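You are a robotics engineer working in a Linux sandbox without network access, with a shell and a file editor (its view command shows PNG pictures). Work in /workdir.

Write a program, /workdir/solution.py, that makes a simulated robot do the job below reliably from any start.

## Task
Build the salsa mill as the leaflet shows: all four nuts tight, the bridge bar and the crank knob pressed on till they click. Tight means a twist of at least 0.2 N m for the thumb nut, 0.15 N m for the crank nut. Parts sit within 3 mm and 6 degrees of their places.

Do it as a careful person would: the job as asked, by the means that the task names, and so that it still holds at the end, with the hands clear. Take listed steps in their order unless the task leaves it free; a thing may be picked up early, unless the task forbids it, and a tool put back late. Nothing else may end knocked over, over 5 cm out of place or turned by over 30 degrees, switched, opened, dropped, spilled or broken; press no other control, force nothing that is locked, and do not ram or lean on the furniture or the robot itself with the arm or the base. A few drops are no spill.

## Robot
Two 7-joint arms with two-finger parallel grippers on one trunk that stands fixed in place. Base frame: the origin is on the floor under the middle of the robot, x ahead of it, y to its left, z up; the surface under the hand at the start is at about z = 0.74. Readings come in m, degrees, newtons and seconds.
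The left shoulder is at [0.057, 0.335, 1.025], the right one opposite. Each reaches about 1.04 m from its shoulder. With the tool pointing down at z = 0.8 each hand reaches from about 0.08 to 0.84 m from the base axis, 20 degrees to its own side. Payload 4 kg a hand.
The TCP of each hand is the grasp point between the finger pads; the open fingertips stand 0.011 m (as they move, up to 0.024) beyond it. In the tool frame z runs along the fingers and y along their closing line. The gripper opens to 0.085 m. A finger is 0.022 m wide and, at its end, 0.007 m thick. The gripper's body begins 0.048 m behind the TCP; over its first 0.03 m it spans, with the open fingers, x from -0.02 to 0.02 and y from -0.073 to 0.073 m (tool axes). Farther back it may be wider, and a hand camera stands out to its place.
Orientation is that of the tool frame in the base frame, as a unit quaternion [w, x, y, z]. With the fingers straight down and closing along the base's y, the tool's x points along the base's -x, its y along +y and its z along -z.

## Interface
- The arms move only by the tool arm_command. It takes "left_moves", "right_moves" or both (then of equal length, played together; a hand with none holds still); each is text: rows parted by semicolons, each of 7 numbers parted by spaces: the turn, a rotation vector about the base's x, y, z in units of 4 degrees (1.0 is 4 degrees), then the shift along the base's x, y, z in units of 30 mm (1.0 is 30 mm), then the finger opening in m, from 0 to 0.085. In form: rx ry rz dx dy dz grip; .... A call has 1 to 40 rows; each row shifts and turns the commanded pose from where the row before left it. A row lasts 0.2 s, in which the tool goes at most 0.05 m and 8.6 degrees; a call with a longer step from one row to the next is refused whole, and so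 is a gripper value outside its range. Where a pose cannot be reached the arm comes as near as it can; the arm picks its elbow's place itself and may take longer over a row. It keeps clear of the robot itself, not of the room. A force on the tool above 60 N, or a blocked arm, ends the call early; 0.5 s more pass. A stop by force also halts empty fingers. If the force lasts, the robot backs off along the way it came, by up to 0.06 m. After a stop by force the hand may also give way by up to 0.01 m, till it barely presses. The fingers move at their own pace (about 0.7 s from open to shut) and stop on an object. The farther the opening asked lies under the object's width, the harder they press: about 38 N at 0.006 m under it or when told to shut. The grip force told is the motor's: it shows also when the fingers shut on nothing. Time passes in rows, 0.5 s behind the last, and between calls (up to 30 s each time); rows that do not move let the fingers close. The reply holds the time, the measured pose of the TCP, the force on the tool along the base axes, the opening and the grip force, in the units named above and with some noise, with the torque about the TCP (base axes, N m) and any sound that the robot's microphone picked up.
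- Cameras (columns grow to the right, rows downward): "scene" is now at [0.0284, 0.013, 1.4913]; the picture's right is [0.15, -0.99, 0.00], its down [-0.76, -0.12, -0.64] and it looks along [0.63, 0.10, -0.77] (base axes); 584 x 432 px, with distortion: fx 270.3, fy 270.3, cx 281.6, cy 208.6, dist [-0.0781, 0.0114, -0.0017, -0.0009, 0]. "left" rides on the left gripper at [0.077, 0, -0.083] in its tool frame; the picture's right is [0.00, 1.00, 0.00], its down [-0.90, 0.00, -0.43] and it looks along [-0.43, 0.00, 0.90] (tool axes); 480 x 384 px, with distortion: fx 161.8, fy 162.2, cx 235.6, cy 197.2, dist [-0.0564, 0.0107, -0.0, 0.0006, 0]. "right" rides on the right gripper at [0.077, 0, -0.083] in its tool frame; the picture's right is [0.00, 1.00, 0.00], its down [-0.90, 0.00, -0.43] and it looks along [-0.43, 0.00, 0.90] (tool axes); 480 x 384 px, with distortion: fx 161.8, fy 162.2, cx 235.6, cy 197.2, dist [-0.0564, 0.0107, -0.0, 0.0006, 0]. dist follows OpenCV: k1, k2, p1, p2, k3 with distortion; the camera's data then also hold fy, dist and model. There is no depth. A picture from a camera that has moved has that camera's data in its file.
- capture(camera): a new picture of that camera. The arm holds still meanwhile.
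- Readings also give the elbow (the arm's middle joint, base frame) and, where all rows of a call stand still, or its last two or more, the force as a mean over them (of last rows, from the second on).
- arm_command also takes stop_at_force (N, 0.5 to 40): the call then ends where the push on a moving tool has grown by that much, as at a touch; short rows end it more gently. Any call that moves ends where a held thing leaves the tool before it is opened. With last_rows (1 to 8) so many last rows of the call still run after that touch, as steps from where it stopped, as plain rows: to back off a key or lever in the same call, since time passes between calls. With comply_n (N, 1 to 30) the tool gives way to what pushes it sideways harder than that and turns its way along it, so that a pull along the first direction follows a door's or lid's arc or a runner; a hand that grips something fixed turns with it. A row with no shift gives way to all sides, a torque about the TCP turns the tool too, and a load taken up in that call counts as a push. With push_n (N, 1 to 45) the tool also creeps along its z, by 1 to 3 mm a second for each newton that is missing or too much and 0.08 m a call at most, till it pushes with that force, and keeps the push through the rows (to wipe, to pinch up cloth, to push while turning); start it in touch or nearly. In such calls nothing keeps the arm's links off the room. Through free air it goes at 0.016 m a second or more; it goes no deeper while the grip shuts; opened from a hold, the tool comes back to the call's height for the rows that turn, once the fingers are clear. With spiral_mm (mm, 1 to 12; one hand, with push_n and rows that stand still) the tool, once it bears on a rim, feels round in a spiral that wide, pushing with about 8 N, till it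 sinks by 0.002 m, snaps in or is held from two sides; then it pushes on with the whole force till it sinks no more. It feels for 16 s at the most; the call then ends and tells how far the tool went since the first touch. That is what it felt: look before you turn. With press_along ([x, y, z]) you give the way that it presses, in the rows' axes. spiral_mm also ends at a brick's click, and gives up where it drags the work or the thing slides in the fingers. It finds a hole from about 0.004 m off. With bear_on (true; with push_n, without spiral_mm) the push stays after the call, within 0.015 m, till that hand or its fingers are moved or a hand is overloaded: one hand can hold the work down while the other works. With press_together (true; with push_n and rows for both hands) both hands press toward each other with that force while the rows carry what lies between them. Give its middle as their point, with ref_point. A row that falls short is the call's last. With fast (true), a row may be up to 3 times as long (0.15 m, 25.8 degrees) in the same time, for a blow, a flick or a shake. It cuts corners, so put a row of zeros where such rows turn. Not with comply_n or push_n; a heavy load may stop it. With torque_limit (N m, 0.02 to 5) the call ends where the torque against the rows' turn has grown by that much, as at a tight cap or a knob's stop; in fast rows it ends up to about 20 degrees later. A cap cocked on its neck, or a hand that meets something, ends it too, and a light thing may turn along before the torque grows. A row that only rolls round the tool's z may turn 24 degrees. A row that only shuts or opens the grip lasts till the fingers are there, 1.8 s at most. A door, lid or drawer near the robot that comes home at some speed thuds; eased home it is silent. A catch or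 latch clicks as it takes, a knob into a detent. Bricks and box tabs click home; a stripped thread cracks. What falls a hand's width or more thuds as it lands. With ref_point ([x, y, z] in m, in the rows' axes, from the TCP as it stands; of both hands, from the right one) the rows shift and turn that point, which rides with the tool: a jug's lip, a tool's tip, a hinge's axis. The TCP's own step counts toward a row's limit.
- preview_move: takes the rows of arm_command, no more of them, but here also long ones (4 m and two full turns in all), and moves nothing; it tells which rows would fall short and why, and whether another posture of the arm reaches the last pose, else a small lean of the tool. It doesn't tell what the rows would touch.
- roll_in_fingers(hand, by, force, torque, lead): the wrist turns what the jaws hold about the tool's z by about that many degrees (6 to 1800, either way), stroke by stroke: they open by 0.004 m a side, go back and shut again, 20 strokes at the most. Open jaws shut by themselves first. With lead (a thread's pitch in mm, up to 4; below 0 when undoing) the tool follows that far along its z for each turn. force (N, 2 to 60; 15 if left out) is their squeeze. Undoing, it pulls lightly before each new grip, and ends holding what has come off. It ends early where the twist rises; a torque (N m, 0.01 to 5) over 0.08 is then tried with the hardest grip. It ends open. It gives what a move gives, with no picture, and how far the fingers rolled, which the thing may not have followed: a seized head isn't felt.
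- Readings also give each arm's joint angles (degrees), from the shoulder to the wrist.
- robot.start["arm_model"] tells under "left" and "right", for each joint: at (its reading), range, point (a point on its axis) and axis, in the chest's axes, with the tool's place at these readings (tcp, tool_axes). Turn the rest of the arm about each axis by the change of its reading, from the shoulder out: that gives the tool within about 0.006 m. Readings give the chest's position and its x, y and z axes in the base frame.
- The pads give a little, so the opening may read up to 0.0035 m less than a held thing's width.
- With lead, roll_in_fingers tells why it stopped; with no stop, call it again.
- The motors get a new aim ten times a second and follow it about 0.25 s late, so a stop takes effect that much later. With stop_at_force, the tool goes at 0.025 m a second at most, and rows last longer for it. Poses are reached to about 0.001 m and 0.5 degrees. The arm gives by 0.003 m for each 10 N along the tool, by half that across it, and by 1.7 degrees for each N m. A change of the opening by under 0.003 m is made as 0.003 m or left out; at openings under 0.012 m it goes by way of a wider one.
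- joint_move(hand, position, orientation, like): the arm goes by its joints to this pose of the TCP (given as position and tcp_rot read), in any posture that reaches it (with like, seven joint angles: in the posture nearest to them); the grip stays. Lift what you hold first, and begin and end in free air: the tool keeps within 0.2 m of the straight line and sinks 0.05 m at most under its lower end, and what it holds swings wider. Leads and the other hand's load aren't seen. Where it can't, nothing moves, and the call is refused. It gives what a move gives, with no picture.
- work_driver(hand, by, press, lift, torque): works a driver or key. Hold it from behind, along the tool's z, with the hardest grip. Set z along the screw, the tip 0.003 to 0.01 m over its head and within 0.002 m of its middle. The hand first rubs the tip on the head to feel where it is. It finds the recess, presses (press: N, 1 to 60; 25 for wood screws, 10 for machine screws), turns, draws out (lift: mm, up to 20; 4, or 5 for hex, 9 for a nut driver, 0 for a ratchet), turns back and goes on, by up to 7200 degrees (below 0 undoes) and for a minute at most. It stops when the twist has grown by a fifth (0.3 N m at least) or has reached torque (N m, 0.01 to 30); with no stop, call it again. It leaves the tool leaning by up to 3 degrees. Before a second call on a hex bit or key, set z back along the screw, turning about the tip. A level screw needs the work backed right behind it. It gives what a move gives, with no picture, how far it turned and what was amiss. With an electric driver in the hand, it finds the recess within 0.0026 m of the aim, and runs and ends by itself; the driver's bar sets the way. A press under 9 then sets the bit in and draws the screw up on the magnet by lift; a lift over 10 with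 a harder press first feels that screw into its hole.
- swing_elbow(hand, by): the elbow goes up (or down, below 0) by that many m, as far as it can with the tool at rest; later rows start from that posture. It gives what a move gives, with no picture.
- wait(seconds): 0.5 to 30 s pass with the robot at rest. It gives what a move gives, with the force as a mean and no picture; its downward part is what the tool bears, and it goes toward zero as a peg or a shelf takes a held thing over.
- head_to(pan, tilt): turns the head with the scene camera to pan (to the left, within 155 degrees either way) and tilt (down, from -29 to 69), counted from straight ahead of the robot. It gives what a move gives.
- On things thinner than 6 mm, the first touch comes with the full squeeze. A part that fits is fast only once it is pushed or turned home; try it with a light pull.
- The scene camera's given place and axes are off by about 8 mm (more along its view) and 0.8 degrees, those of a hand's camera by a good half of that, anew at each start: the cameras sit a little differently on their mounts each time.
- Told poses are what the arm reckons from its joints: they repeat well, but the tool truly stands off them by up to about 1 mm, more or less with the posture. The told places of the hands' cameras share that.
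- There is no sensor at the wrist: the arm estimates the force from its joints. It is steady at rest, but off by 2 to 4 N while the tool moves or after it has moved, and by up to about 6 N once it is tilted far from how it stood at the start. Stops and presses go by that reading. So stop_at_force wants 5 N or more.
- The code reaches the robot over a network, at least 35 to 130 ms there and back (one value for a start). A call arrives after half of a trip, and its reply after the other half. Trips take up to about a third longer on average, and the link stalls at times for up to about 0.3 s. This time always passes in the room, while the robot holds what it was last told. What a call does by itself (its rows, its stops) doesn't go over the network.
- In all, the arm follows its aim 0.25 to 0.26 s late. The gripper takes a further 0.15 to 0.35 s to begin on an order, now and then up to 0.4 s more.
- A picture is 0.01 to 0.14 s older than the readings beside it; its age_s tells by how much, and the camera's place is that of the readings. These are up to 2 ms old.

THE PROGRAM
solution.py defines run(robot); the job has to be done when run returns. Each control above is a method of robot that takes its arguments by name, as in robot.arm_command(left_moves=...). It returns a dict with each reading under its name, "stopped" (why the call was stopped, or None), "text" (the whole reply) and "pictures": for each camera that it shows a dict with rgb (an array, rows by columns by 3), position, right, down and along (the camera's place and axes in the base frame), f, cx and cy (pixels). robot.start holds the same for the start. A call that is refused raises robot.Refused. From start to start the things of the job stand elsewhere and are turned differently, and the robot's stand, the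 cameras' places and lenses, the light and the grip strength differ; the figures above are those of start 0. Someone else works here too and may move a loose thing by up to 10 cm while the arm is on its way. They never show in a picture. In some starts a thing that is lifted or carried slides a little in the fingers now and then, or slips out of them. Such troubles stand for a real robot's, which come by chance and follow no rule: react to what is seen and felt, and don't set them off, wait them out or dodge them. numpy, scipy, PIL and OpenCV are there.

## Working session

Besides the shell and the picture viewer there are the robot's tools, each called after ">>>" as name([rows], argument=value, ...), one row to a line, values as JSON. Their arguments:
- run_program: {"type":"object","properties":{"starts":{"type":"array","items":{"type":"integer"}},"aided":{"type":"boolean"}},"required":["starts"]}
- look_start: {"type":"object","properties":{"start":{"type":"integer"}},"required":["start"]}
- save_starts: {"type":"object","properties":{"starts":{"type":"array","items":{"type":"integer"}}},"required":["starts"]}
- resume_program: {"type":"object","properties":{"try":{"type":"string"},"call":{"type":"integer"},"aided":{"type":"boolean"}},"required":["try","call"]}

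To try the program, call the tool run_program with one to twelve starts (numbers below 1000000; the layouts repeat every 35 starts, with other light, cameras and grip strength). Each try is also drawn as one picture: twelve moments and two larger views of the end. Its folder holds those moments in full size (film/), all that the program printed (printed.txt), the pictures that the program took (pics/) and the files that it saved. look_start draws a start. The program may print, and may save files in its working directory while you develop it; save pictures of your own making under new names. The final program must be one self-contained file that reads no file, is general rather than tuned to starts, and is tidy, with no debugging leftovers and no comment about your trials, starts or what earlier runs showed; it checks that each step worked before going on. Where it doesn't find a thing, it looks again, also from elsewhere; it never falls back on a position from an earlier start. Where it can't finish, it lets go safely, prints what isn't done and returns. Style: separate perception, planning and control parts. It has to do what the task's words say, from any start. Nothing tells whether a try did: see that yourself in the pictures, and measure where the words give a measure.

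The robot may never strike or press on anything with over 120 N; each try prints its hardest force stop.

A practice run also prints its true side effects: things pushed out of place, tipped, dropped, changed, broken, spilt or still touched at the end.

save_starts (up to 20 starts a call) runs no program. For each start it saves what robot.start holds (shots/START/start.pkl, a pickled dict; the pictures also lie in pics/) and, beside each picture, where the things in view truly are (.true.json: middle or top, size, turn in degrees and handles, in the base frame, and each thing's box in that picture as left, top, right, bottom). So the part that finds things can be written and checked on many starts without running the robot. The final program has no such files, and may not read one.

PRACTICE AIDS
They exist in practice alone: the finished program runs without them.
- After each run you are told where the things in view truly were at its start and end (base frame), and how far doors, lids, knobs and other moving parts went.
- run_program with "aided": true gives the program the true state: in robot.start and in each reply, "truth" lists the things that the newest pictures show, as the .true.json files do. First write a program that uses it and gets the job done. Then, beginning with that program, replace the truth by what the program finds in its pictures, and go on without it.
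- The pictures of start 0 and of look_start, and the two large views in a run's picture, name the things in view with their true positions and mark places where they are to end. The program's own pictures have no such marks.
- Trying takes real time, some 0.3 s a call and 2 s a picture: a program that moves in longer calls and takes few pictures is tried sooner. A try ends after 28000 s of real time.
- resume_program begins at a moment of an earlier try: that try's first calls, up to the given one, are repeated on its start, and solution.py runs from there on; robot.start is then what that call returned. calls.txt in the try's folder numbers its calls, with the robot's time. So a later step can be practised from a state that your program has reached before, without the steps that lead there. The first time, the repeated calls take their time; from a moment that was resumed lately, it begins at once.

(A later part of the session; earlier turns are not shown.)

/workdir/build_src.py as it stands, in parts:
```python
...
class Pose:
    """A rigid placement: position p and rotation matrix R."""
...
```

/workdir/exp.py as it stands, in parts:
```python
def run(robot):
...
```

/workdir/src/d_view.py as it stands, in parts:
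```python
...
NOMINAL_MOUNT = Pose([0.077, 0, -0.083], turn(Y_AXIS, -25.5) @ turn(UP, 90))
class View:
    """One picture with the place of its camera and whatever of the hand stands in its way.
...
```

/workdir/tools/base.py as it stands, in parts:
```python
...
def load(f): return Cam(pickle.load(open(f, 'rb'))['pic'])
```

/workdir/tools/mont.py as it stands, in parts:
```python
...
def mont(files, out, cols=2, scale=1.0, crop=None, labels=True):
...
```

```bash
cd /workdir && cat src/k_reach.py src/p_arm.py tools/devx.py tools/x1.py exp.py
```

```text
# ======================================================================================
# Planning: reach and paths
# ======================================================================================

def lean_and_yaw(R):
    """Splits a tool rotation into a lean from straight down (a rotation vector) and a yaw."""
    lean = shortest_turn(-UP, R[:, 2])
    return rotvec_of(lean), azimuth((lean.T @ R @ TOOL_DOWN)[:, 0])


def tool_rotation(yaw, lean=(0, 0, 0)):
    return spin(lean) @ turn(UP, yaw) @ TOOL_DOWN


def lean_toward(direction, angle):
    """The lean that swings the fingers from straight down toward a level direction."""
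    return unit(np.cross(-UP, direction)) * np.radians(angle)


def interpolate(start, end, count, extra_turns=0):
    """Poses from start (left out) to end, with lean and yaw changing evenly."""
    (lean_0, yaw_0), (lean_1, yaw_1) = lean_and_yaw(start.R), lean_and_yaw(end.R)
    yaw_change = wrap(yaw_1 - yaw_0) + 360 * extra_turns
    return [Pose(start.p + (end.p - start.p) * share,
                 tool_rotation(yaw_0 + yaw_change * share, lean_0 + (lean_1 - lean_0) * share))
            for share in np.arange(1, count + 1) / count]


class Reach:
    """A shoulder-elbow-wrist model of one arm with its elbow up, to judge poses before asking the robot."""

    def __init__(self, model, chest):
        points = chest.apply(model["point"])
        self.shoulder = points[1]
        self.upper, self.fore = norm(points[3] - points[1]), norm(points[5] - points[3])
        self.hand = norm(chest.apply(model["tcp"]) - points[5])
        self.roll_sense = np.sign(np.dot(model["axis"][6], model["tool_axes"][2]))
        self.longest = self.upper + self.fore - 6 * MM
        self.shortest = np.sqrt(self.upper ** 2 + self.fore ** 2
                                + 2 * self.upper * self.fore * np.cos(np.radians(model["range"][3][1] - 4)))

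    def posture(self, tool):
        """Span from shoulder to wrist, the elbow's place, and the wrist's twist, bend and roll."""
        wrist = tool.p - self.hand * tool.axis
        span = norm(wrist - self.shoulder)
        outward = (wrist - self.shoulder) / span
        along = min((self.upper ** 2 - self.fore ** 2 + span ** 2) / (2 * span), self.upper)
        elbow = (self.shoulder + outward * along
                 + unit(UP - outward * outward[2]) * np.sqrt(max(self.upper ** 2 - along ** 2, 0)))
        forearm, hinge = unit(wrist - elbow), unit(np.cross(UP, outward))
        wrist_hinge = unit(np.cross(forearm, tool.axis))
        twist = np.degrees(np.arctan2(np.cross(hinge, wrist_hinge) @ forearm, hinge @ wrist_hinge))
        roll = np.degrees(np.arctan2(np.cross(-wrist_hinge, tool.R[:, 1]) @ tool.axis, -wrist_hinge @ tool.R[:, 1]))
        return span, elbow, twist, angle_between(forearm, tool.axis), roll

    def strain(self, tool):
        """0 for an easy pose, more near the arm's limits, inf beyond them."""
        span, _, twist, bend, roll = self.posture(tool)
        if not (self.shortest < span < self.longest and 10 < bend < 110 and abs(twist) < 125 and abs(roll) < 160):
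            return np.inf
        excess = np.array([(span - self.longest + 0.035) / 0.025, (self.shortest + 0.04 - span) / 0.03,
                           (30 - bend) / 15, (bend - 95) / 15, (abs(twist) - 70) / 40, (abs(roll) - 125) / 25])
        return float((np.maximum(excess, 0) ** 2).sum())

    def route(self, start, roll, waypoints, step, turn_step):
        """Dense poses through the waypoints, turning the way round that keeps the last joint in its range."""
        poses = []
        for end in waypoints:
            options = []
            for extra in (0, -1, 1) if turn_between(start, end) > 20 or norm(end.p - start.p) > 0.15 else (0,):
                samples = [start] + interpolate(start, end, 12, extra)
                rolls = roll + np.cumsum(wrap(np.diff([self.posture(pose)[4] for pose in samples])))
                swept = sum(turn_between(a, b) for a, b in zip(samples, samples[1:]))
                options.append((20 * max(abs(rolls[-1]) - 170, 0) + swept, swept, extra, rolls[-1]))
            _, swept, extra, roll = min(options)
            count = max(1, int(np.ceil(max(norm(end.p - start.p) / step, swept / turn_step))))
            poses += interpolate(start, end, count, extra)
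            start = end
        return poses


# ======================================================================================
# Control
# ======================================================================================

FULL_OPENING = 0.085


class Setback(Exception):
    """A step did not go as planned; the job may look again and retry."""


class Link:
    """The connection to the robot; keeps its latest readings and what it has heard."""

    def __init__(self, robot):
        self.robot, self.readings, self.heard = robot, robot.start, []

    def call(self, name, **arguments):
        try:
            reply = getattr(self.robot, name)(**arguments)
        except self.robot.Refused as refusal:
            raise Setback(f"{name} was refused: {refusal}") from refusal
        if "left_position" in reply:
            self.readings = reply
        return reply


class Arm:
    """One arm with its gripper and camera."""

    def __init__(self, link, name):
        self.link, self.name = link, name
        start = link.robot.start
        self.reach = Reach(start["arm_model"][name], Pose(start["chest position"], np.array(start["chest axes"]).T))
        self.mount = NOMINAL_MOUNT
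        self.asked = min(self.opening, FULL_OPENING)
        self.aim = self.pose

    def reading(self, key):
        return self.link.readings[f"{self.name}_{key}"]

    @property
    def pose(self):
        w, x, y, z = self.reading("tcp_rot")
        return Pose(self.reading("position"), Rotation.from_quat([x, y, z, w]).as_matrix())

    @property
    def opening(self):
        return self.reading("gripper_width")

    @property
    def force(self):
        return np.array(self.reading("wrist_force"))

    @property
    def roll(self):
        return self.reading("joint angles")[6] * self.reach.roll_sense

    def rows(self, start, poses):
        rows = []
        for before, after in zip([start] + poses, poses):
            numbers = [*np.degrees(rotvec_of(after.R @ before.R.T)) / 4, *(after.p - before.p) / 0.03, self.asked]
            rows.append(" ".join(f"{number:.5f}" for number in numbers))
        return "; ".join(rows)

    def play(self, poses, **options):
        """Runs through dense poses; tells whether they ran to their end."""
        for first in range(0, len(poses), 40):
            chunk = poses[first:first + 40]
            reply = self.link.call("arm_command", **{f"{self.name}_moves": self.rows(self.aim, chunk)}, **options)
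            self.aim = chunk[-1]
            ended_early = bool(reply["stopped"]) or "out of reach" in reply["text"]
            if ended_early or "push_n" in options or "comply_n" in options:
                self.aim = self.pose
            if ended_early:
                return False
        return True

    def move(self, *waypoints, step=0.04, turn_step=7.5, **options):
        return self.play(self.reach.route(self.aim, self.roll, waypoints, step, turn_step), **options)

    def grip(self, opening):
        self.asked = float(np.clip(opening, 0, FULL_OPENING))
        self.play([self.aim])

    def rest(self, seconds=0.5):
        self.link.call("wait", seconds=seconds)

    def look(self):
        self.rest()
        picture = self.link.call("capture", camera=self.name)["pictures"][self.name]
        return View(picture, self.reading("position"), self.opening, self.mount)


# ---- development only ----
import pickle, os, time
np.set_printoptions(precision=4, suppress=True, linewidth=170)
_call = Link.call
def _logged(self, name, **kw):
    r = _call(self, name, **kw)
    self.n = getattr(self, 'n', 0) + 1
    if r.get('truth'): self.truth = r['truth']
    if name != 'preview_move' and name != 'capture':
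        h = 'left' if 'left_moves' in kw or kw.get('hand') == 'left' else 'right' if 'right_moves' in kw or 'hand' in kw else getattr(self, 'h', 'left')
        self.h = h
        extra = [l for l in r['text'].split('\n') if not l.startswith(('left_', 'right_', 't:', 'chest', 'head', 'left joints allow', 'right joints allow'))]
        opts = {k: v for k, v in kw.items() if not k.endswith('_moves')}
        with open('trace.txt', 'a') as f:
            print(f"#{self.n} t={r['t']:.0f} {h[0]} {name[:4]} {opts or ''} p={np.array(r[h+'_position'])} F={r[h+'_wrist_force']} T={r[h+'_torque']} w={r[h+'_gripper_width']} gf={r[h+'_gripper_force']} q={[round(x) for x in r[h+'_joint angles']]}", extra or '', file=f)
    if name == 'capture':
        h = kw['camera']; os.makedirs('v', exist_ok=True); a = getattr(self, 'arms', {}).get(h)
        pickle.dump({'pic': r['pictures'][h], 'tcp': self.readings.get(h+'_position'), 'w': self.readings.get(h+'_gripper_width'), 'hand': h,
                     'mount': a and (a.mount.p, a.mount.R), 'truth': r.get('truth')}, open(f'v/{self.n:04d}.pkl', 'wb'))
    return r
Link.call = _logged
_init = Arm.__init__
def _init2(self, link, name, *a):
    _init(self, link, name, *a); link.arms = {**getattr(link, 'arms', {}), name: self}
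Arm.__init__ = _init2
def note(link, *a):
    with open('trace.txt', 'a') as f: print(f'== #{getattr(link, "n", 0)}', *a, file=f)
def travel(a, target, z=0.99):
    p = a.aim
    way = [Pose([*p.p[:2], z], p.R)] if p.p[2] < z-0.002 else []
    way += [Pose([*target.p[:2], max(z, target.p[2])], target.R), target]
    if not a.move(*way): note(a.link, 'SHORT')
def things(link, name): return [t for t in link.truth if t['name'] == name]
def calib(a, c):
    out = unit(np.r_[(c-a.reach.shoulder)[:2], 0]); az = azimuth(out); side = np.cross(UP, out); views = []
    sg = 1 if a.name == 'left' else -1
    for yaw, lean, off, z in ((45, (0, 0), (0.0, 0), .93), (110, (0, 0), (-0.0, 0.03), .93), (150, (25, 0), (0.0, 0), .93), (180, (0, 0), (-0.06, 0), .99), (200, (0, 25), (-0.03, 0.0), .94), (250, (0, 0), (0, -0.03), .93), (310, (10, -15), (0.0, 0), .93)):
        l = lean_toward(out, lean[0])+lean_toward(side, lean[1])
        t = Pose([*(c+out*off[0]+side*off[1])[:2], z], tool_rotation(az+sg*yaw, l))
        while not np.isfinite(a.reach.strain(t)) and a.reach.posture(t)[0] > 0.7: t = t.shifted(-out*0.01)
        a.move(t); note(a.link, 'roll pred', a.reach.posture(t)[2:], a.roll); views.append(a.look())
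    a.mount, sd = calibrate_mount(views); note(a.link, 'mount', (a.mount.p*1e3).round(2), np.degrees(rotvec_of(NOMINAL_MOUNT.R.T@a.mount.R)), sd*1e3)
    for v in views: v.pose = v.tool@a.mount
    return views
def park(a):
    s = 1 if a.name == 'left' else -1
    travel(a, Pose([0.36, s*0.42, 1.05], tool_rotation(180+s*15)), 1.03)
def settle(a, t, tol=0.4*MM):
    for k in range(4):
        e = t.p-a.pose.p; note(a.link, 'settle', (e*1e3).round(1))
        if norm(e[:2]) < tol: break
        a.play([a.aim.shifted(e*[1, 1, 0])]*2)
FLAT = looseness(.004, .0003, .2, 3)
def pick(a, name, P, G, w_open, w_close, z=0.99):
    a.asked = w_open
    travel(a, (P@G).raised(0.04), z); v = a.look()
    Q, sc = refine(SHAPES[name], P, [v], FLAT); note(a.link, name, 'seen', sc, ((Q.p-P.p)*1e3).round(1), Q.yaw-P.yaw)
    a.move(Q@G, step=0.015); settle(a, Q@G); a.grip(w_close); a.rest(); hold = a.pose.inverse()@Q
    a.move(a.aim.raised(0.045), step=0.015)
    return inhand(a, name, hold)
def inhand(a, name, hold):
    v = a.look()
    Q, sc = refine(SHAPES[name], v.tool@hold, [v], looseness((.002, .001), .0004, 2, 3, v.tool.R)); h = v.tool.inverse()@Q
    note(a.link, name, 'inhand', sc, (hold.p*1e3).round(1), (h.p*1e3).round(1), np.degrees(rotvec_of(h.R@hold.R.T)))
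    return h
def put(a, name, hold, goal, above, w_open, force=10, hover=0.015, over=0.003):
    t = goal@hold.inverse()
    travel(a, t.raised(above+hover), max(0.99, t.p[2]+above+hover)); hold = inhand(a, name, hold); t = goal@hold.inverse()
    a.move(t.raised(above+0.003), step=0.01); settle(a, t.raised(above+0.003))
    a.move(a.aim.raised(-above-0.003-over), step=0.005, stop_at_force=force)
    note(a.link, name, 'seated?', ((a.pose.p-t.p)*1e3).round(1))
    if w_open is not None:
        a.grip(w_open); a.move(a.aim.raised(0.05), step=0.015)
    return t
def top(x, y, z, yaw, width, lean=(0, 0, 0)):
    """grasp with the fingertips at height z (mm) of the part"""
    R = tool_rotation(yaw, lean); return Pose(np.array([x, y, z])*MM-R[:, 2]*tip_depth(width), R)
def tpose(t, off=(0, 0)): return upright([*t['centre'][:2], t['foot_top_z'][0]], t['yaw'])@Pose([off[0], off[1], 0])
def run(robot):
    link = Link(robot); link.truth = robot.start['truth']; L, R = Arm(link, 'left'), Arm(link, 'right')
    B = tpose(things(link, 'mill base')[0]); T0 = list(link.truth)
    get = lambda n: [t for t in T0 if t['name'] == n]
    if B.p[0] > 0.7:
        park(R)
        rod = B.apply(np.r_[RODS[1], 0]*MM); L.asked = 0.03
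        t = Pose([*rod[:2], 0.875], tool_rotation(160, lean_toward(heading(-20), 20)))
        travel(L, t); L.grip(0.0); L.move(L.aim.shifted(np.array([-0.02, 0, 0])), step=0.005); L.move(L.aim.shifted(np.array([-0.06, 0, 0])), step=0.005); L.grip(0.03); L.move(L.aim.raised(0.08)); L.look()
        return
    travel(L, Pose([0.36, 0.42, 1.05], tool_rotation(30)), 1.03)
    vr = calib(R, B.p); park(R); vl = calib(L, B.p)
    for vs in (vr, vl):
        B1, sc = refine(SHAPES['base'], B, vs, looseness(.005, .003, .05, 3)); note(link, 'base', sc, B1.p, B1.yaw, B.p, B.yaw)
    pickle.dump({h: (a.mount.p, a.mount.R) for h, a in link.arms.items()}|{'B': (B1.p, B1.R)}, open('/workdir/tools/state9.pkl', 'wb'))
    B = B1
    P = upright(tpose(get('catch bowl')[0]).p, B.yaw)
    hold = pick(L, 'bowl', P, top(*(48.2*heading(120+90+60)[:2]), 40, 180+0, 0.004), 0.025, 0.0)
    put(L, 'bowl', hold, B@Pose([0, 0, .0195]), 0.01, 0.025)
    legs = sorted(get('mill leg'), key=lambda t: t['centre'][0])
    for t, k in zip(legs, (0, 1, 2)):
        P = upright(tpose(t).p, 0)
        hold = pick(L, 'leg', P, top(0, 0, 72, 100, 0.022), 0.045, 0.012)
        put(L, 'leg', hold, upright(B.apply(np.r_[RODS[k], 19.5]*MM)), 0.1285, 0.04)
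    P = tpose(get('carrier ring')[0], (0, -0.011))
    hold = pick(L, 'ring', P, top(0, -63, -4, 180, 0.016), 0.04, 0.0)
    put(L, 'ring', hold, B@Pose([0, 0, .1195]), 0.0285, 0.035)
    L.look()
    P = upright(tpose(get('thumb nut')[2]).p, 0)
    hold = pick(L, 'thumb nut', P, top(0, 0, 5, 100, 0.025), 0.045, 0.012)
    note(link, 'NUT', hold.p, hold.R.tolist())
    put(L, 'thumb nut', hold, upright(B.apply(np.r_[RODS[1], 127.5]*MM)), 0.0205, None, force=6)
    for k in range(2):
        link.call('roll_in_fingers', hand='left', by=1800, lead=1.25, torque=0.3); L.aim = L.pose
    L.move(L.aim.raised(0.05)); L.look()
```

```bash
cd /workdir && ls runs/008_start9 runs/008_start9/v && grep -E '^==' runs/008_start9/trace.txt | cut -c1-220
```

```text
runs/008_start9:
calls.txt
film
film.png
pics
printed.txt
solution.py
trace.txt
v

runs/008_start9/v:
0004.pkl
0007.pkl
0010.pkl
0013.pkl
0016.pkl
0019.pkl
0022.pkl
0027.pkl
0030.pkl
0033.pkl
0036.pkl
0039.pkl
0042.pkl
0045.pkl
0048.pkl
0058.pkl
0061.pkl
0071.pkl
0077.pkl
0080.pkl
0087.pkl
0095.pkl
0098.pkl
0106.pkl
0116.pkl
0119.pkl
0127.pkl
0133.pkl
0136.pkl
0143.pkl
0146.pkl
0154.pkl
0157.pkl
0165.pkl
== #2 roll pred (np.float64(4.45441553665729e-16), np.float64(81.94917184594009), np.float64(-135.0)) -127.7
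== #5 roll pred (np.float64(8.754574039882799e-16), np.float64(82.08947308925137), np.float64(-67.32986852427655)) -64.7
== #8 roll pred (np.float64(-3.2205966764417093e-15), np.float64(34.58265727540069), np.float64(-29.999999999999986)) -31.5
== #11 roll pred (np.float64(-4.681909527882803e-16), np.float64(81.5350605544879), np.float64(3.180554681463515e-15)) -3.8
== #14 roll pred (np.float64(24.643787818772324), np.float64(82.40967965435382), np.float64(3.289768049493342)) 1.4
== #17 roll pred (np.float64(4.377287019941401e-16), np.float64(82.08947308925137), np.float64(67.32986852427653)) 58.5
== #20 roll pred (np.float64(-17.91977233673452), np.float64(64.69407409166644), np.float64(144.40708744646167)) 120.8
== #22 mount [ 76.45   3.73 -74.09] [-0.4494 -0.0567 -0.0054] 0.7749224585684754
== #25 roll pred (np.float64(3.737806556650407e-15), np.float64(66.93748245262248), np.float64(135.0)) 134.0
== #28 roll pred (np.float64(0.0), np.float64(67.03068702814285), np.float64(73.17732143633633)) 80.0
== #31 roll pred (np.float64(-6.915460094688854e-15), np.float64(25.372828657423963), np.float64(30.000000000000004)) 47.6
== #34 roll pred (np.float64(-3.1586254661700214e-15), np.float64(70.66838767435982), np.float64(1.9083328088781097e-14)) 13.9
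== #37 roll pred (np.float64(25.63925489712945), np.float64(71.10641466227244), np.float64(-44.622230617967475)) -20.4
== #40 roll pred (np.float64(3.723520461773355e-15), np.float64(67.03068702814285), np.float64(-73.17732143633634)) -50.4
== #43 roll pred (np.float64(-20.40746965462375), np.float64(53.92543142052977), np.float64(-109.45782046208313)) -84.9
== #45 mount [ 76.39   6.63 -82.28] [ 0.0174  0.0957 -0.1834] 0.5235049910507212
== #45 base 0.7482043875155323 [0.5446 0.0885 0.7385] -95.25262546847067 [0.545 0.089 0.74 ] -95.0
== #45 base 0.6930745893955372 [0.5447 0.0893 0.7383] -95.18341063690436 [0.545 0.089 0.74 ] -95.0
== #48 bowl seen 0.6640384701849974 [-0.9  0.3 -0.9] -0.007612726319408125
== #49 settle [ 0.  -1.9  0.7]
== #50 settle [-0.6  0.   0.4]
== #51 settle [-0.6  0.   0.4]
== #52 settle [0.4 0.2 0.3]
== #58 bowl inhand 0.5839386186365855 [  0.3 -47.3  64. ] [ -0.9 -46.7  64.4] [ 0.1936 -0.4509  0.0041]
== #61 bowl inhand 0.5121455214771706 [ -0.9 -46.7  64.4] [ -0.9 -46.8  64.5] [-0.2306  0.0205 -0.0046]
== #62 settle [-0.9 -1.3  1.5]
== #63 settle [0.4 0.2 1.1]
== #64 settle [-0.8 -0.2  1. ]
== #65 settle [ 0.3 -0.2  0.9]
== #66 bowl seated? [-0.9 -0.5  0.9]
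== #71 leg seen 0.46049479126619797 [ 0.1  0.5 -0.1] -0.006207281013162381
== #72 settle [-0.2 -0.1  0.6]
== #77 leg inhand 0.45737708156660256 [ 0.   0.5 95.7] [-0.7  0.6 96. ] [ 0.0166 -0.3307  0.0013]
== #80 leg inhand 0.5834086953919955 [-0.7  0.6 96. ] [-0.3  0.1 96.1] [0.334  0.2057 0.003 ]
== #81 settle [-0.1 -0.1  0.9]
== #82 leg seated? [ 0.2 -0.4  1.4]
== #87 leg seen 0.4110487287506721 [ 0.   0.5 -0.1] 0.015470095744879724
== #88 settle [-0.  -0.8  1.1]
== #89 settle [-0.   0.4  1.5]
== #90 settle [-0.   0.3  1.4]
== #95 leg inhand 0.4799824304418894 [-0.4  0.5 94.7] [-1.4  0.5 95. ] [ 0.3065 -0.5311  0.0058]
== #98 leg inhand 0.6152097725475482 [-1.4  0.5 95. ] [-0.7  0.7 95.3] [-0.2161  0.5871 -0.0059]
== #99 settle [0.  0.4 1.8]
== #100 settle [0.  0.1 1.5]
== #101 leg seated? [-0.2  0.5  1.5]
== #106 leg seen 0.5997935915986697 [ 0.3  0.8 -0.2] -0.004220670784233343
== #107 settle [-0.3 -0.3  0.7]
== #108 settle [-0.4 -0.3  0.2]
== #109 settle [0.4 1.2 0. ]
== #110 settle [-0.1 -0.5 -0.1]
== #116 leg inhand 0.5729331320785255 [ 0.6  0.2 96.4] [-0.6  0.6 96.6] [-0.1847 -0.2661  0.0002]
== #119 leg inhand 0.6297626096275053 [-0.6  0.6 96.6] [-0.5  0.8 96.9] [-0.1011  0.1084 -0.0019]
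== #120 settle [-0.1 -0.5  0.3]
== #121 settle [-0.2  0.4  0.1]
== #122 leg seated? [-0.  -0.3  1.1]
== #127 ring seen 0.57586495010596 [-0.5  0.2 -0.4] 0.05542986637026104
== #128 settle [ 0.3 -0.1 -0.6]
== #133 ring inhand 0.24874853016382656 [  0.3 -63.4  20.3] [  1.  -61.5  20.3] [ 0.1332 -4.2095  0.8684]
== #136 ring inhand 0.11391455831784268 [  1.  -61.5  20.3] [  0.1 -61.8  20.2] [-0.0043 -0.271  -0.4586]
== #137 settle [ 0.  -0.9 -0.7]
== #138 settle [ 0.  -0.1 -0.7]
== #139 ring seated? [-0.1  1.6  2.2]
== #146 thumb nut seen 0.011206860552451367 [ 0.8  0.8 -0. ] 0.0006911719915344086
== #147 settle [-1.7  1.7 -6. ]
== #148 settle [-3.4  1.2 -7.1]
== #149 settle [-0.1 -0.2 -7.5]
== #154 thumb nut inhand 0.07899970588206305 [ 0.8  0.8 38.1] [ 0.1  1.5 38.1] [-0.0526  0.4962 -0.0031]
== #154 NUT [0.0001 0.0015 0.0381] [[0.15507488012293125, -0.9878055160912182, -0.013857991723954749], [-0.9878912698759189, -0.15499029085243113, -0.0069891805258687715], [0.004756096908484201, 0.014774035374314222, -0.
== #157 thumb nut inhand 0.14365288784915936 [ 0.1  1.5 38.1] [-1.4  2.  38.1] [ 0.1604  0.1333 -0.0113]
== #158 settle [-0.5 -1.   0.8]
== #159 settle [-0.3  0.2  0.5]
== #160 thumb nut seated? [ 0.5 -0.7 21.6]
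```

```bash
cd /workdir && tail -n 62 runs/008_start9/trace.txt | grep -v '^==' | cut -c1-420
```

```text
#117 t=160 l arm_  p=[0.4988 0.0238 0.9977] F=[0.3, 0.9, 0.4] T=[-0.22, 0.01, -0.15] w=0.0216 gf=29.4 q=[50, 34, 29, 71, -16, 78, 57] 
#118 t=161 l wait {'seconds': 0.5} p=[0.499  0.0241 0.9976] F=[0.3, 0.9, 0.4] T=[-0.22, 0.01, -0.15] w=0.0216 gf=29.9 q=[50, 34, 29, 71, -16, 78, 57] 
#120 t=162 l arm_  p=[0.499  0.0241 0.9859] F=[-0.4, 0.4, 1.3] T=[-0.16, -0.18, 0.06] w=0.0216 gf=29.6 q=[50, 35, 28, 73, -16, 77, 58] 
#121 t=163 l arm_  p=[0.4991 0.0232 0.9861] F=[0.1, 1.1, 1.0] T=[-0.18, -0.13, -0.02] w=0.0216 gf=29.9 q=[50, 35, 28, 72, -16, 77, 58] 
#122 t=169 l arm_ {'stop_at_force': 10} p=[0.4989 0.0233 0.8558] F=[-0.5, 0.3, 1.1] T=[-0.14, -0.24, -0.1] w=0.0216 gf=29.3 q=[50, 42, 26, 85, -20, 57, 61] ["stopped in row 27 (left hand): the force on the tool changed by as much as was asked; the commanded pose now lies on the row's line, as far along as the tool got"]
#123 t=170 l arm_  p=[0.4989 0.0233 0.8558] F=[-0.5, 0.1, 0.9] T=[-0.16, -0.24, -0.1] w=0.0407 gf=0.0 q=[50, 42, 26, 85, -20, 57, 61] 
#124 t=172 l arm_  p=[0.4989 0.0241 0.9059] F=[0.4, -0.3, -0.9] T=[-0.03, -0.17, -0.13] w=0.0407 gf=0.1 q=[50, 38, 26, 81, -18, 64, 59] 
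#125 t=176 l arm_  p=[0.5079 0.4442 0.825 ] F=[-0.4, -1.0, 0.7] T=[0.07, -0.18, -0.03] w=0.0407 gf=0.1 q=[3, 38, 27, 102, -23, 46, 123] 
#126 t=177 l wait {'seconds': 0.5} p=[0.5076 0.444  0.8248] F=[-0.7, -0.8, 0.0] T=[0.05, -0.24, -0.02] w=0.0407 gf=0.1 q=[3, 38, 27, 102, -23, 46, 123] 
#128 t=178 l arm_  p=[0.5072 0.4437 0.7844] F=[-0.9, -0.7, 2.1] T=[-0.07, -0.21, 0.13] w=0.0407 gf=0.0 q=[1, 42, 24, 103, -25, 40, 124] 
#129 t=180 l arm_  p=[0.5072 0.4438 0.7842] F=[-0.2, -0.3, 1.4] T=[-0.12, -0.24, 0.02] w=0.0161 gf=32.8 q=[1, 42, 24, 103, -25, 40, 124] 
#130 t=181 l wait {'seconds': 0.5} p=[0.5072 0.4438 0.7842] F=[-0.3, -0.7, 2.5] T=[-0.09, -0.09, 0.19] w=0.0161 gf=32.6 q=[1, 42, 24, 103, -25, 40, 124] 
#131 t=182 l arm_  p=[0.5069 0.4444 0.83  ] F=[0.4, 0.1, -9.2] T=[-0.12, -0.3, -0.23] w=0.0161 gf=32.5 q=[4, 37, 27, 102, -22, 47, 122] 
#132 t=183 l wait {'seconds': 0.5} p=[0.5067 0.4443 0.8289] F=[0.4, -0.1, -8.9] T=[-0.04, -0.35, -0.24] w=0.0161 gf=33.2 q=[3, 38, 27, 102, -22, 47, 123] 
#134 t=187 l arm_  p=[0.4824 0.0966 0.9219] F=[1.2, 1.5, -0.3] T=[-0.12, 0.08, 0.0] w=0.0156 gf=32.5 q=[41, 30, 23, 92, -18, 60, 82] ['heard: thud']
#135 t=188 l wait {'seconds': 0.5} p=[0.4822 0.0969 0.9216] F=[1.1, 1.3, 0.2] T=[-0.15, 0.06, -0.07] w=0.0156 gf=32.6 q=[41, 30, 23, 92, -18, 60, 82] 
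#137 t=189 l arm_  p=[0.4833 0.0969 0.9106] F=[0.6, 1.2, 3.1] T=[0.16, -0.32, 0.23] w=0.0156 gf=33.2 q=[41, 31, 23, 93, -18, 58, 83] 
#138 t=190 l arm_  p=[0.4833 0.0961 0.9106] F=[1.4, 1.7, 3.2] T=[0.16, -0.36, 0.41] w=0.0156 gf=33.3 q=[41, 31, 23, 93, -18, 58, 82] 
#139 t=192 l arm_ {'stop_at_force': 10} p=[0.4832 0.0976 0.8806] F=[1.0, 3.5, 2.6] T=[-0.05, -0.55, 0.28] w=0.0156 gf=33.0 q=[40, 33, 22, 96, -20, 53, 84] ["stopped in row 7 (left hand): the force on the tool changed by as much as was asked; the commanded pose now lies on the row's line, as far along as the tool got"]
#140 t=194 l arm_  p=[0.4831 0.0973 0.8805] F=[-1.1, -0.6, 1.4] T=[-0.03, -0.4, -0.02] w=0.0352 gf=0.1 q=[40, 33, 21, 96, -20, 53, 84] 
#141 t=195 l arm_  p=[0.4824 0.0956 0.9299] F=[-0.3, -0.8, -0.1] T=[0.12, -0.39, -0.03] w=0.0352 gf=0.1 q=[40, 29, 22, 92, -17, 61, 82] 
#142 t=196 l wait {'seconds': 0.5} p=[0.4824 0.0956 0.9299] F=[-0.2, -0.8, 0.0] T=[0.12, -0.38, -0.03] w=0.0352 gf=0.1 q=[40, 29, 22, 92, -17, 61, 82] 
#144 t=201 l arm_  p=[0.4088 0.5217 0.82  ] F=[-0.1, 0.3, 2.3] T=[-0.09, -0.18, -0.18] w=0.0451 gf=0.0 q=[-6, 34, 32, 114, -26, 40, 135] 
#145 t=202 l wait {'seconds': 0.5} p=[0.4088 0.522  0.8203] F=[0.0, 0.1, 2.6] T=[-0.08, -0.21, -0.15] w=0.0451 gf=0.0 q=[-6, 34, 32, 114, -26, 40, 135] 
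#147 t=203 l arm_  p=[0.4115 0.5231 0.7869] F=[-2.1, -2.7, 16.9] T=[0.22, -0.56, 0.05] w=0.0464 gf=3.7 q=[-9, 38, 28, 115, -29, 35, 137] 
#148 t=204 l arm_  p=[0.4132 0.5236 0.788 ] F=[-0.4, 0.3, 0.9] T=[-0.02, -0.13, -0.02] w=0.0449 gf=0.0 q=[-10, 37, 27, 115, -29, 34, 138] ['stopped in row 2 (left hand): the held thing left the tool; the commanded pose is now the measured one']
#149 t=205 l arm_  p=[0.4099 0.525  0.7884] F=[-0.2, -0.5, 0.6] T=[0.25, -0.4, -0.01] w=0.0449 gf=0.0 q=[-10, 37, 27, 116, -29, 34, 138] 
#150 t=206 l arm_  p=[0.4103 0.5255 0.7901] F=[-1.2, -0.4, 4.7] T=[-0.01, -0.42, -0.17] w=0.0121 gf=0.0 q=[-10, 37, 27, 116, -29, 34, 138] 
#151 t=208 l wait {'seconds': 0.5} p=[0.4103 0.5255 0.7901] F=[-1.2, -0.3, 4.7] T=[-0.02, -0.42, -0.15] w=0.0121 gf=0.9 q=[-10, 37, 27, 116, -29, 34, 138] 
#152 t=209 l arm_  p=[0.4093 0.5251 0.8338] F=[1.0, -0.7, 0.1] T=[0.02, -0.11, -0.11] w=0.0121 gf=0.0 q=[-8, 31, 30, 114, -24, 41, 134] 
#153 t=210 l wait {'seconds': 0.5} p=[0.4093 0.5251 0.8334] F=[0.9, -0.8, 0.1] T=[0.04, -0.12, -0.11] w=0.0121 gf=0.1 q=[-8, 32, 30, 114, -24, 41, 134] 
#155 t=214 l arm_  p=[0.5126 0.1616 0.939 ] F=[-2.0, 0.9, 1.5] T=[-0.07, -0.59, 0.06] w=0.0121 gf=0.1 q=[38, 30, 27, 89, -14, 64, 73] 
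#156 t=215 l wait {'seconds': 0.5} p=[0.5126 0.1621 0.9395] F=[-2.0, 0.8, 1.2] T=[-0.07, -0.54, 0.04] w=0.0121 gf=0.0 q=[38, 30, 27, 89, -14, 64, 73] 
#158 t=216 l arm_  p=[0.5137 0.1611 0.9265] F=[0.0, 0.6, 1.3] T=[-0.05, -0.12, -0.08] w=0.0121 gf=0.1 q=[38, 31, 27, 90, -15, 62, 73] 
#159 t=217 l arm_  p=[0.5135 0.1599 0.9268] F=[0.4, 0.8, 1.1] T=[0.01, -0.02, -0.01] w=0.0121 gf=0.0 q=[38, 31, 27, 90, -15, 62, 73] 
#160 t=218 l arm_ {'stop_at_force': 6} p=[0.5137 0.1594 0.9254] F=[0.3, -0.2, 1.6] T=[0.0, -0.09, -0.1] w=0.0121 gf=0.4 q=[38, 31, 27, 90, -14, 62, 73] ["stopped in row 3 (left hand): the force on the tool changed by as much as was asked; the commanded pose now lies on the row's line, as far along as the tool got"]
#161 t=220 l roll {'hand': 'left', 'by': 1800, 'lead': 1.25, 'torque': 0.3} p=[0.5137 0.1594 0.9254] F=[0.6, 0.0, 0.8] T=[0.0, -0.09, -0.1] w=0.0 gf=26.7 q=[38, 31, 27, 90, -14, 62, 73] ['fingers rolled: 0.0', 'strokes: 0', 'stopped: the jaws are shut, and hold nothing']
#162 t=222 l roll {'hand': 'left', 'by': 1800, 'lead': 1.25, 'torque': 0.3} p=[0.5137 0.1594 0.9254] F=[0.6, -0.1, 0.9] T=[0.0, -0.09, -0.1] w=0.0 gf=26.4 q=[38, 31, 27, 90, -14, 62, 73] ['fingers rolled: 0.0', 'strokes: 0', 'stopped: the jaws are shut, and hold nothing']
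#163 t=223 l arm_  p=[0.5131 0.1597 0.9757] F=[-0.3, -0.2, -0.3] T=[0.1, -0.18, -0.25] w=0.0121 gf=0.0 q=[38, 28, 27, 85, -12, 70, 71] 
#164 t=224 l wait {'seconds': 0.5} p=[0.5133 0.1596 0.9752] F=[0.0, 0.0, -0.4] T=[0.08, -0.21, -0.29] w=0.0121 gf=0.0 q=[38, 28, 27, 85, -12, 70, 71] 
```

View /workdir/view/leaflet.png

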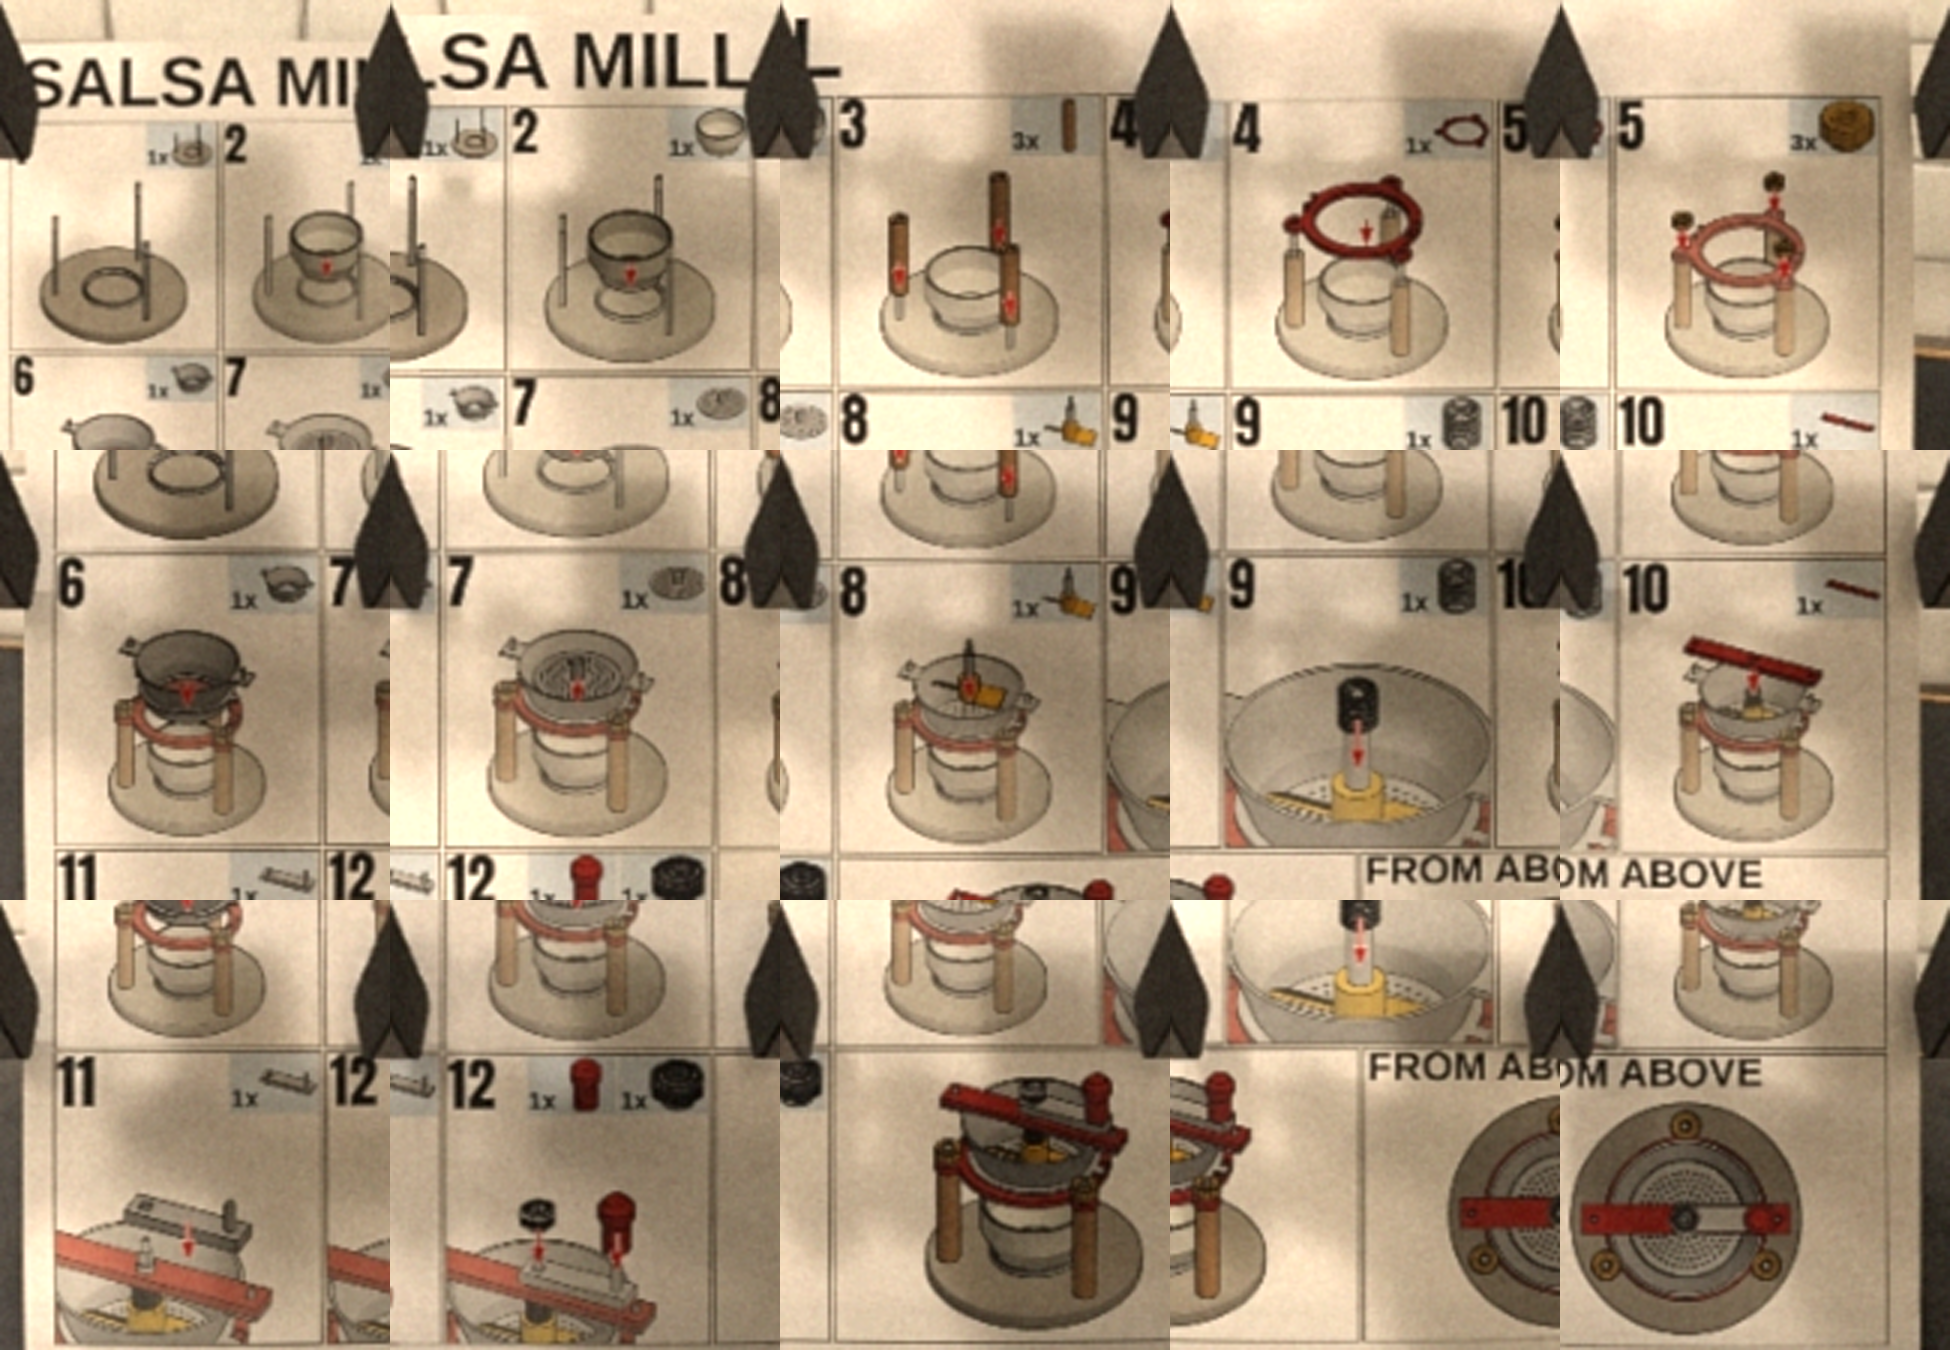

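```bash
cd /workdir && cat tools/lab.py tools/mont.py tools/show.py tools/mk.sh
```

```text
import sys, glob, pickle, os
sys.path.insert(0,'/workdir/tools')
_src=''.join(open(f).read() for f in sorted(glob.glob('/workdir/src/*.py')))
exec(compile(_src,'/workdir/build_src.py','exec')); open('/workdir/build_src.py','w').write(_src)
from mont import mont
np.set_printoptions(precision=4, suppress=True, linewidth=170)
def q2R(q): return Rotation.from_quat([q[1], q[2], q[3], q[0]]).as_matrix()
CAL4=pickle.load(open('/workdir/tools/cal4.pkl','rb'))
def V4(run,n,h):
    q=pickle.load(open(glob.glob(f'/workdir/runs/{run}*/{n}.pkl')[0],'rb')); r=q['r']; q['pic']['position']=q['pic']['position']-np.array({'left':(.2,1.5,-.4),'right':(-.2,-.3,.7)}[h])*1e-3
    v=View(q['pic'],Pose(CAL4[h][:3],spin(CAL4[h][3:])),View(q['pic']).told@Pose([.077,0,-.083],turn(Y_AXIS,-25.5)@turn(UP,90)).inverse(),r.get(h+'_gripper_width',0.085)); v.name=n; return v
def overlay(view,items,size=460,pad=1.12,gain=1.15,draw=True,centre=None,half=None,label=None):
    if centre is None:
        uv=np.vstack([view.project(p.apply(s.cloud)) for s,p in items[:1]]); uv=uv[uv[:,0]>-500]
        if not len(uv): uv=np.array([[0,0],[480,384]])
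        centre=(uv.min(0)+uv.max(0))/2; half=min(max((uv.max(0)-uv.min(0)).max()/2*pad+3,12),260)
    k=size/2/half
    M=np.array([[k,0,size/2-k*centre[0]],[0,k,size/2-k*centre[1]]])
    im=cv2.convertScaleAbs(cv2.warpAffine(view.rgb[:,:,::-1],M,(size,size),flags=cv2.INTER_CUBIC),alpha=gain)
    for s,p in (items if draw else []):
        P,_,_,o=s.edges(p.local(view.pose.p)); P=p.apply(P); ok=view.shows(P,[(a,b) for a,b in items if b is not p])
        for q,oo in zip(view.project(P[ok])@M[:,:2].T+M[:,2],o[ok]):
            cv2.circle(im,(int(q[0]*8),int(q[1]*8)),8,(0,255,0) if oo else (255,200,0),-1,cv2.LINE_AA,3)
    cv2.putText(im,label or getattr(view,'name',''),(4,16),0,0.55,(255,0,255),2)
    return im
def fit_circle(views,shape,pose,r,z,at=(0,0),fixz=False):
    out=[]
    for blur in (1.5,1.0,0.6,0.5):
        A=[];O=[];S=[]
        class C:
            middle=np.zeros(3)
            def edges(s,eye):
                P,o=Lathe([(0,0),(1,0),(0,1)],at).ring(r*MM,z*MM,1*MM)
                ok=shape.first_hit(eye,P-eye)>1-0.003/np.linalg.norm(eye-P,axis=1)
                return P[ok],np.cross(UP,o)[ok],o[ok],np.ones(ok.sum(),bool)
        e=Edges(C(),pose,views,2.5*blur+1)
        if e.count<10: return '(-)'
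        o=pose.local(e.points)-[at[0]*MM,at[1]*MM,0]; o[:,2]=0; o=unit(o)@pose.R.T
        J=np.c_[(e.motion[:,:3]*o).sum(1),e.motion[:,:3]@pose.axis]*MM; x=np.zeros(2)
        for it in range(8):
            w=e.strengths*np.exp(-0.5*((e.offsets-(J@x)[:,None])/blur)**2); w/=w.sum(1,keepdims=True)+0.25
            x=np.linalg.solve((J*w.sum(1)[:,None]).T@J+np.diag([1e-3,1e6 if fixz else 1e-1]),J.T@(w*e.offsets).sum(1))
        r+=x[0]; z+=x[1]
    return f'({r:.1f},{z:.1f}|{w.sum(1).mean():.2f})'
import sys, cv2, numpy as np
def mont(files, out, cols=2, scale=1.0, crop=None, labels=True):
    ims=[]
    for f in files:
        im=cv2.imread(f) if isinstance(f,str) else f
        if crop: im=im[crop[1]:crop[3],crop[0]:crop[2]]
        im=cv2.resize(im,None,fx=scale,fy=scale,interpolation=cv2.INTER_CUBIC)
        if labels and isinstance(f,str): cv2.putText(im,f[-34:],(4,14),0,0.45,(0,255,255),1)
        ims.append(im)
    h=max(i.shape[0] for i in ims); w=max(i.shape[1] for i in ims)
    rows=(len(ims)+cols-1)//cols
    M=np.zeros((rows*h,cols*w,3),np.uint8)
    for k,i in enumerate(ims):
        M[k//cols*h:k//cols*h+i.shape[0],k%cols*w:k%cols*w+i.shape[1]]=i
    cv2.imwrite(out,M)
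if __name__=='__main__':
    import argparse
    a=argparse.ArgumentParser(); a.add_argument('out'); a.add_argument('files',nargs='+'); a.add_argument('-c',type=int,default=2); a.add_argument('-s',type=float,default=1); a.add_argument('--crop',type=int,nargs=4)
    a=a.parse_args(); mont(a.files,a.out,a.c,a.s,a.crop)
import sys; sys.path.insert(0,'/workdir/tools')
from base import *
from mont import mont
import argparse
a=argparse.ArgumentParser(); a.add_argument('run'); a.add_argument('names',nargs='+'); a.add_argument('-c',type=int,default=3); a.add_argument('-s',type=float,default=2); a.add_argument('--crop',type=int,nargs=4,default=[100,40,380,290]); a.add_argument('-g',type=float,default=1.25); a.add_argument('--flip',action='store_true')
a=a.parse_args()
import glob
run=glob.glob(f'/workdir/runs/{a.run}*')[0]
ims=[]
for n in a.names:
    f=f'{run}/{n}.pkl'
    im=load(f).rgb[:,:,::-1] if os.path.exists(f) else cv2.imread(f'{run}/pics/{n}.png')
    im=cv2.convertScaleAbs(im[a.crop[1]:a.crop[3],a.crop[0]:a.crop[2]].copy(),alpha=a.g)
    if a.flip: im=im[::-1,::-1].copy()
    im=cv2.resize(im,None,fx=a.s,fy=a.s,interpolation=cv2.INTER_CUBIC); cv2.putText(im,n,(4,16),0,0.6,(0,255,255),2); ims.append(im)
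mont(ims,'/workdir/view/m.png',a.c,1)
#!/bin/bash
cd /workdir; cat src/*.py "$@" > solution.py; python3 -m py_compile solution.py && echo built
```

```bash
cd /workdir && cat >> tools/lab.py <<'EOF'
def LV(run,n,mount=None):
    q=pickle.load(open(glob.glob(f'/workdir/runs/{run}*/v/{n:04d}.pkl')[0],'rb'))
    m=mount or (Pose(*q['mount']) if q['mount'] else NOMINAL_MOUNT)
    v=View(q['pic'],q['tcp'],q['w'],m) if q['hand']!='scene' else View(q['pic']); v.name=f'{run[:3]}:{n}'; v.truth=q['truth']; v.arm=q['hand']; v.w=q['w']; return v
def raw(v,s=1.0,gain=1.15):
    im=cv2.convertScaleAbs(cv2.resize(v.rgb[:,:,::-1],None,fx=s,fy=s,interpolation=cv2.INTER_CUBIC),alpha=gain); cv2.putText(im,getattr(v,'name',''),(4,16),0,0.55,(255,0,255),2); return im
def show(ims,cols=3,out='m'):
    mont(ims,f'/workdir/view/{out}.png',cols)
EOF
cat > tools/sv.py <<'EOF'
import sys; sys.path.insert(0,'/workdir/tools')
from lab import *
import argparse
a=argparse.ArgumentParser(); a.add_argument('run'); a.add_argument('n',nargs='+',type=int); a.add_argument('-c',type=int,default=3); a.add_argument('-s',type=float,default=1.2); a.add_argument('--crop',type=int,nargs=4); a.add_argument('-g',type=float,default=1.15)
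a=a.parse_args()
if os.path.exists('/workdir/view/m.png'): os.remove('/workdir/view/m.png')
ims=[]
for n in a.n:
    v=LV(a.run,n)
    if a.crop: v.rgb=v.rgb[a.crop[1]:a.crop[3],a.crop[0]:a.crop[2]]
    ims.append(raw(v,a.s,a.g))
show(ims,a.c)
EOF
python3 tools/sv.py 008_start9 127 133 136 143 146 165
```

```text
(no output)
```

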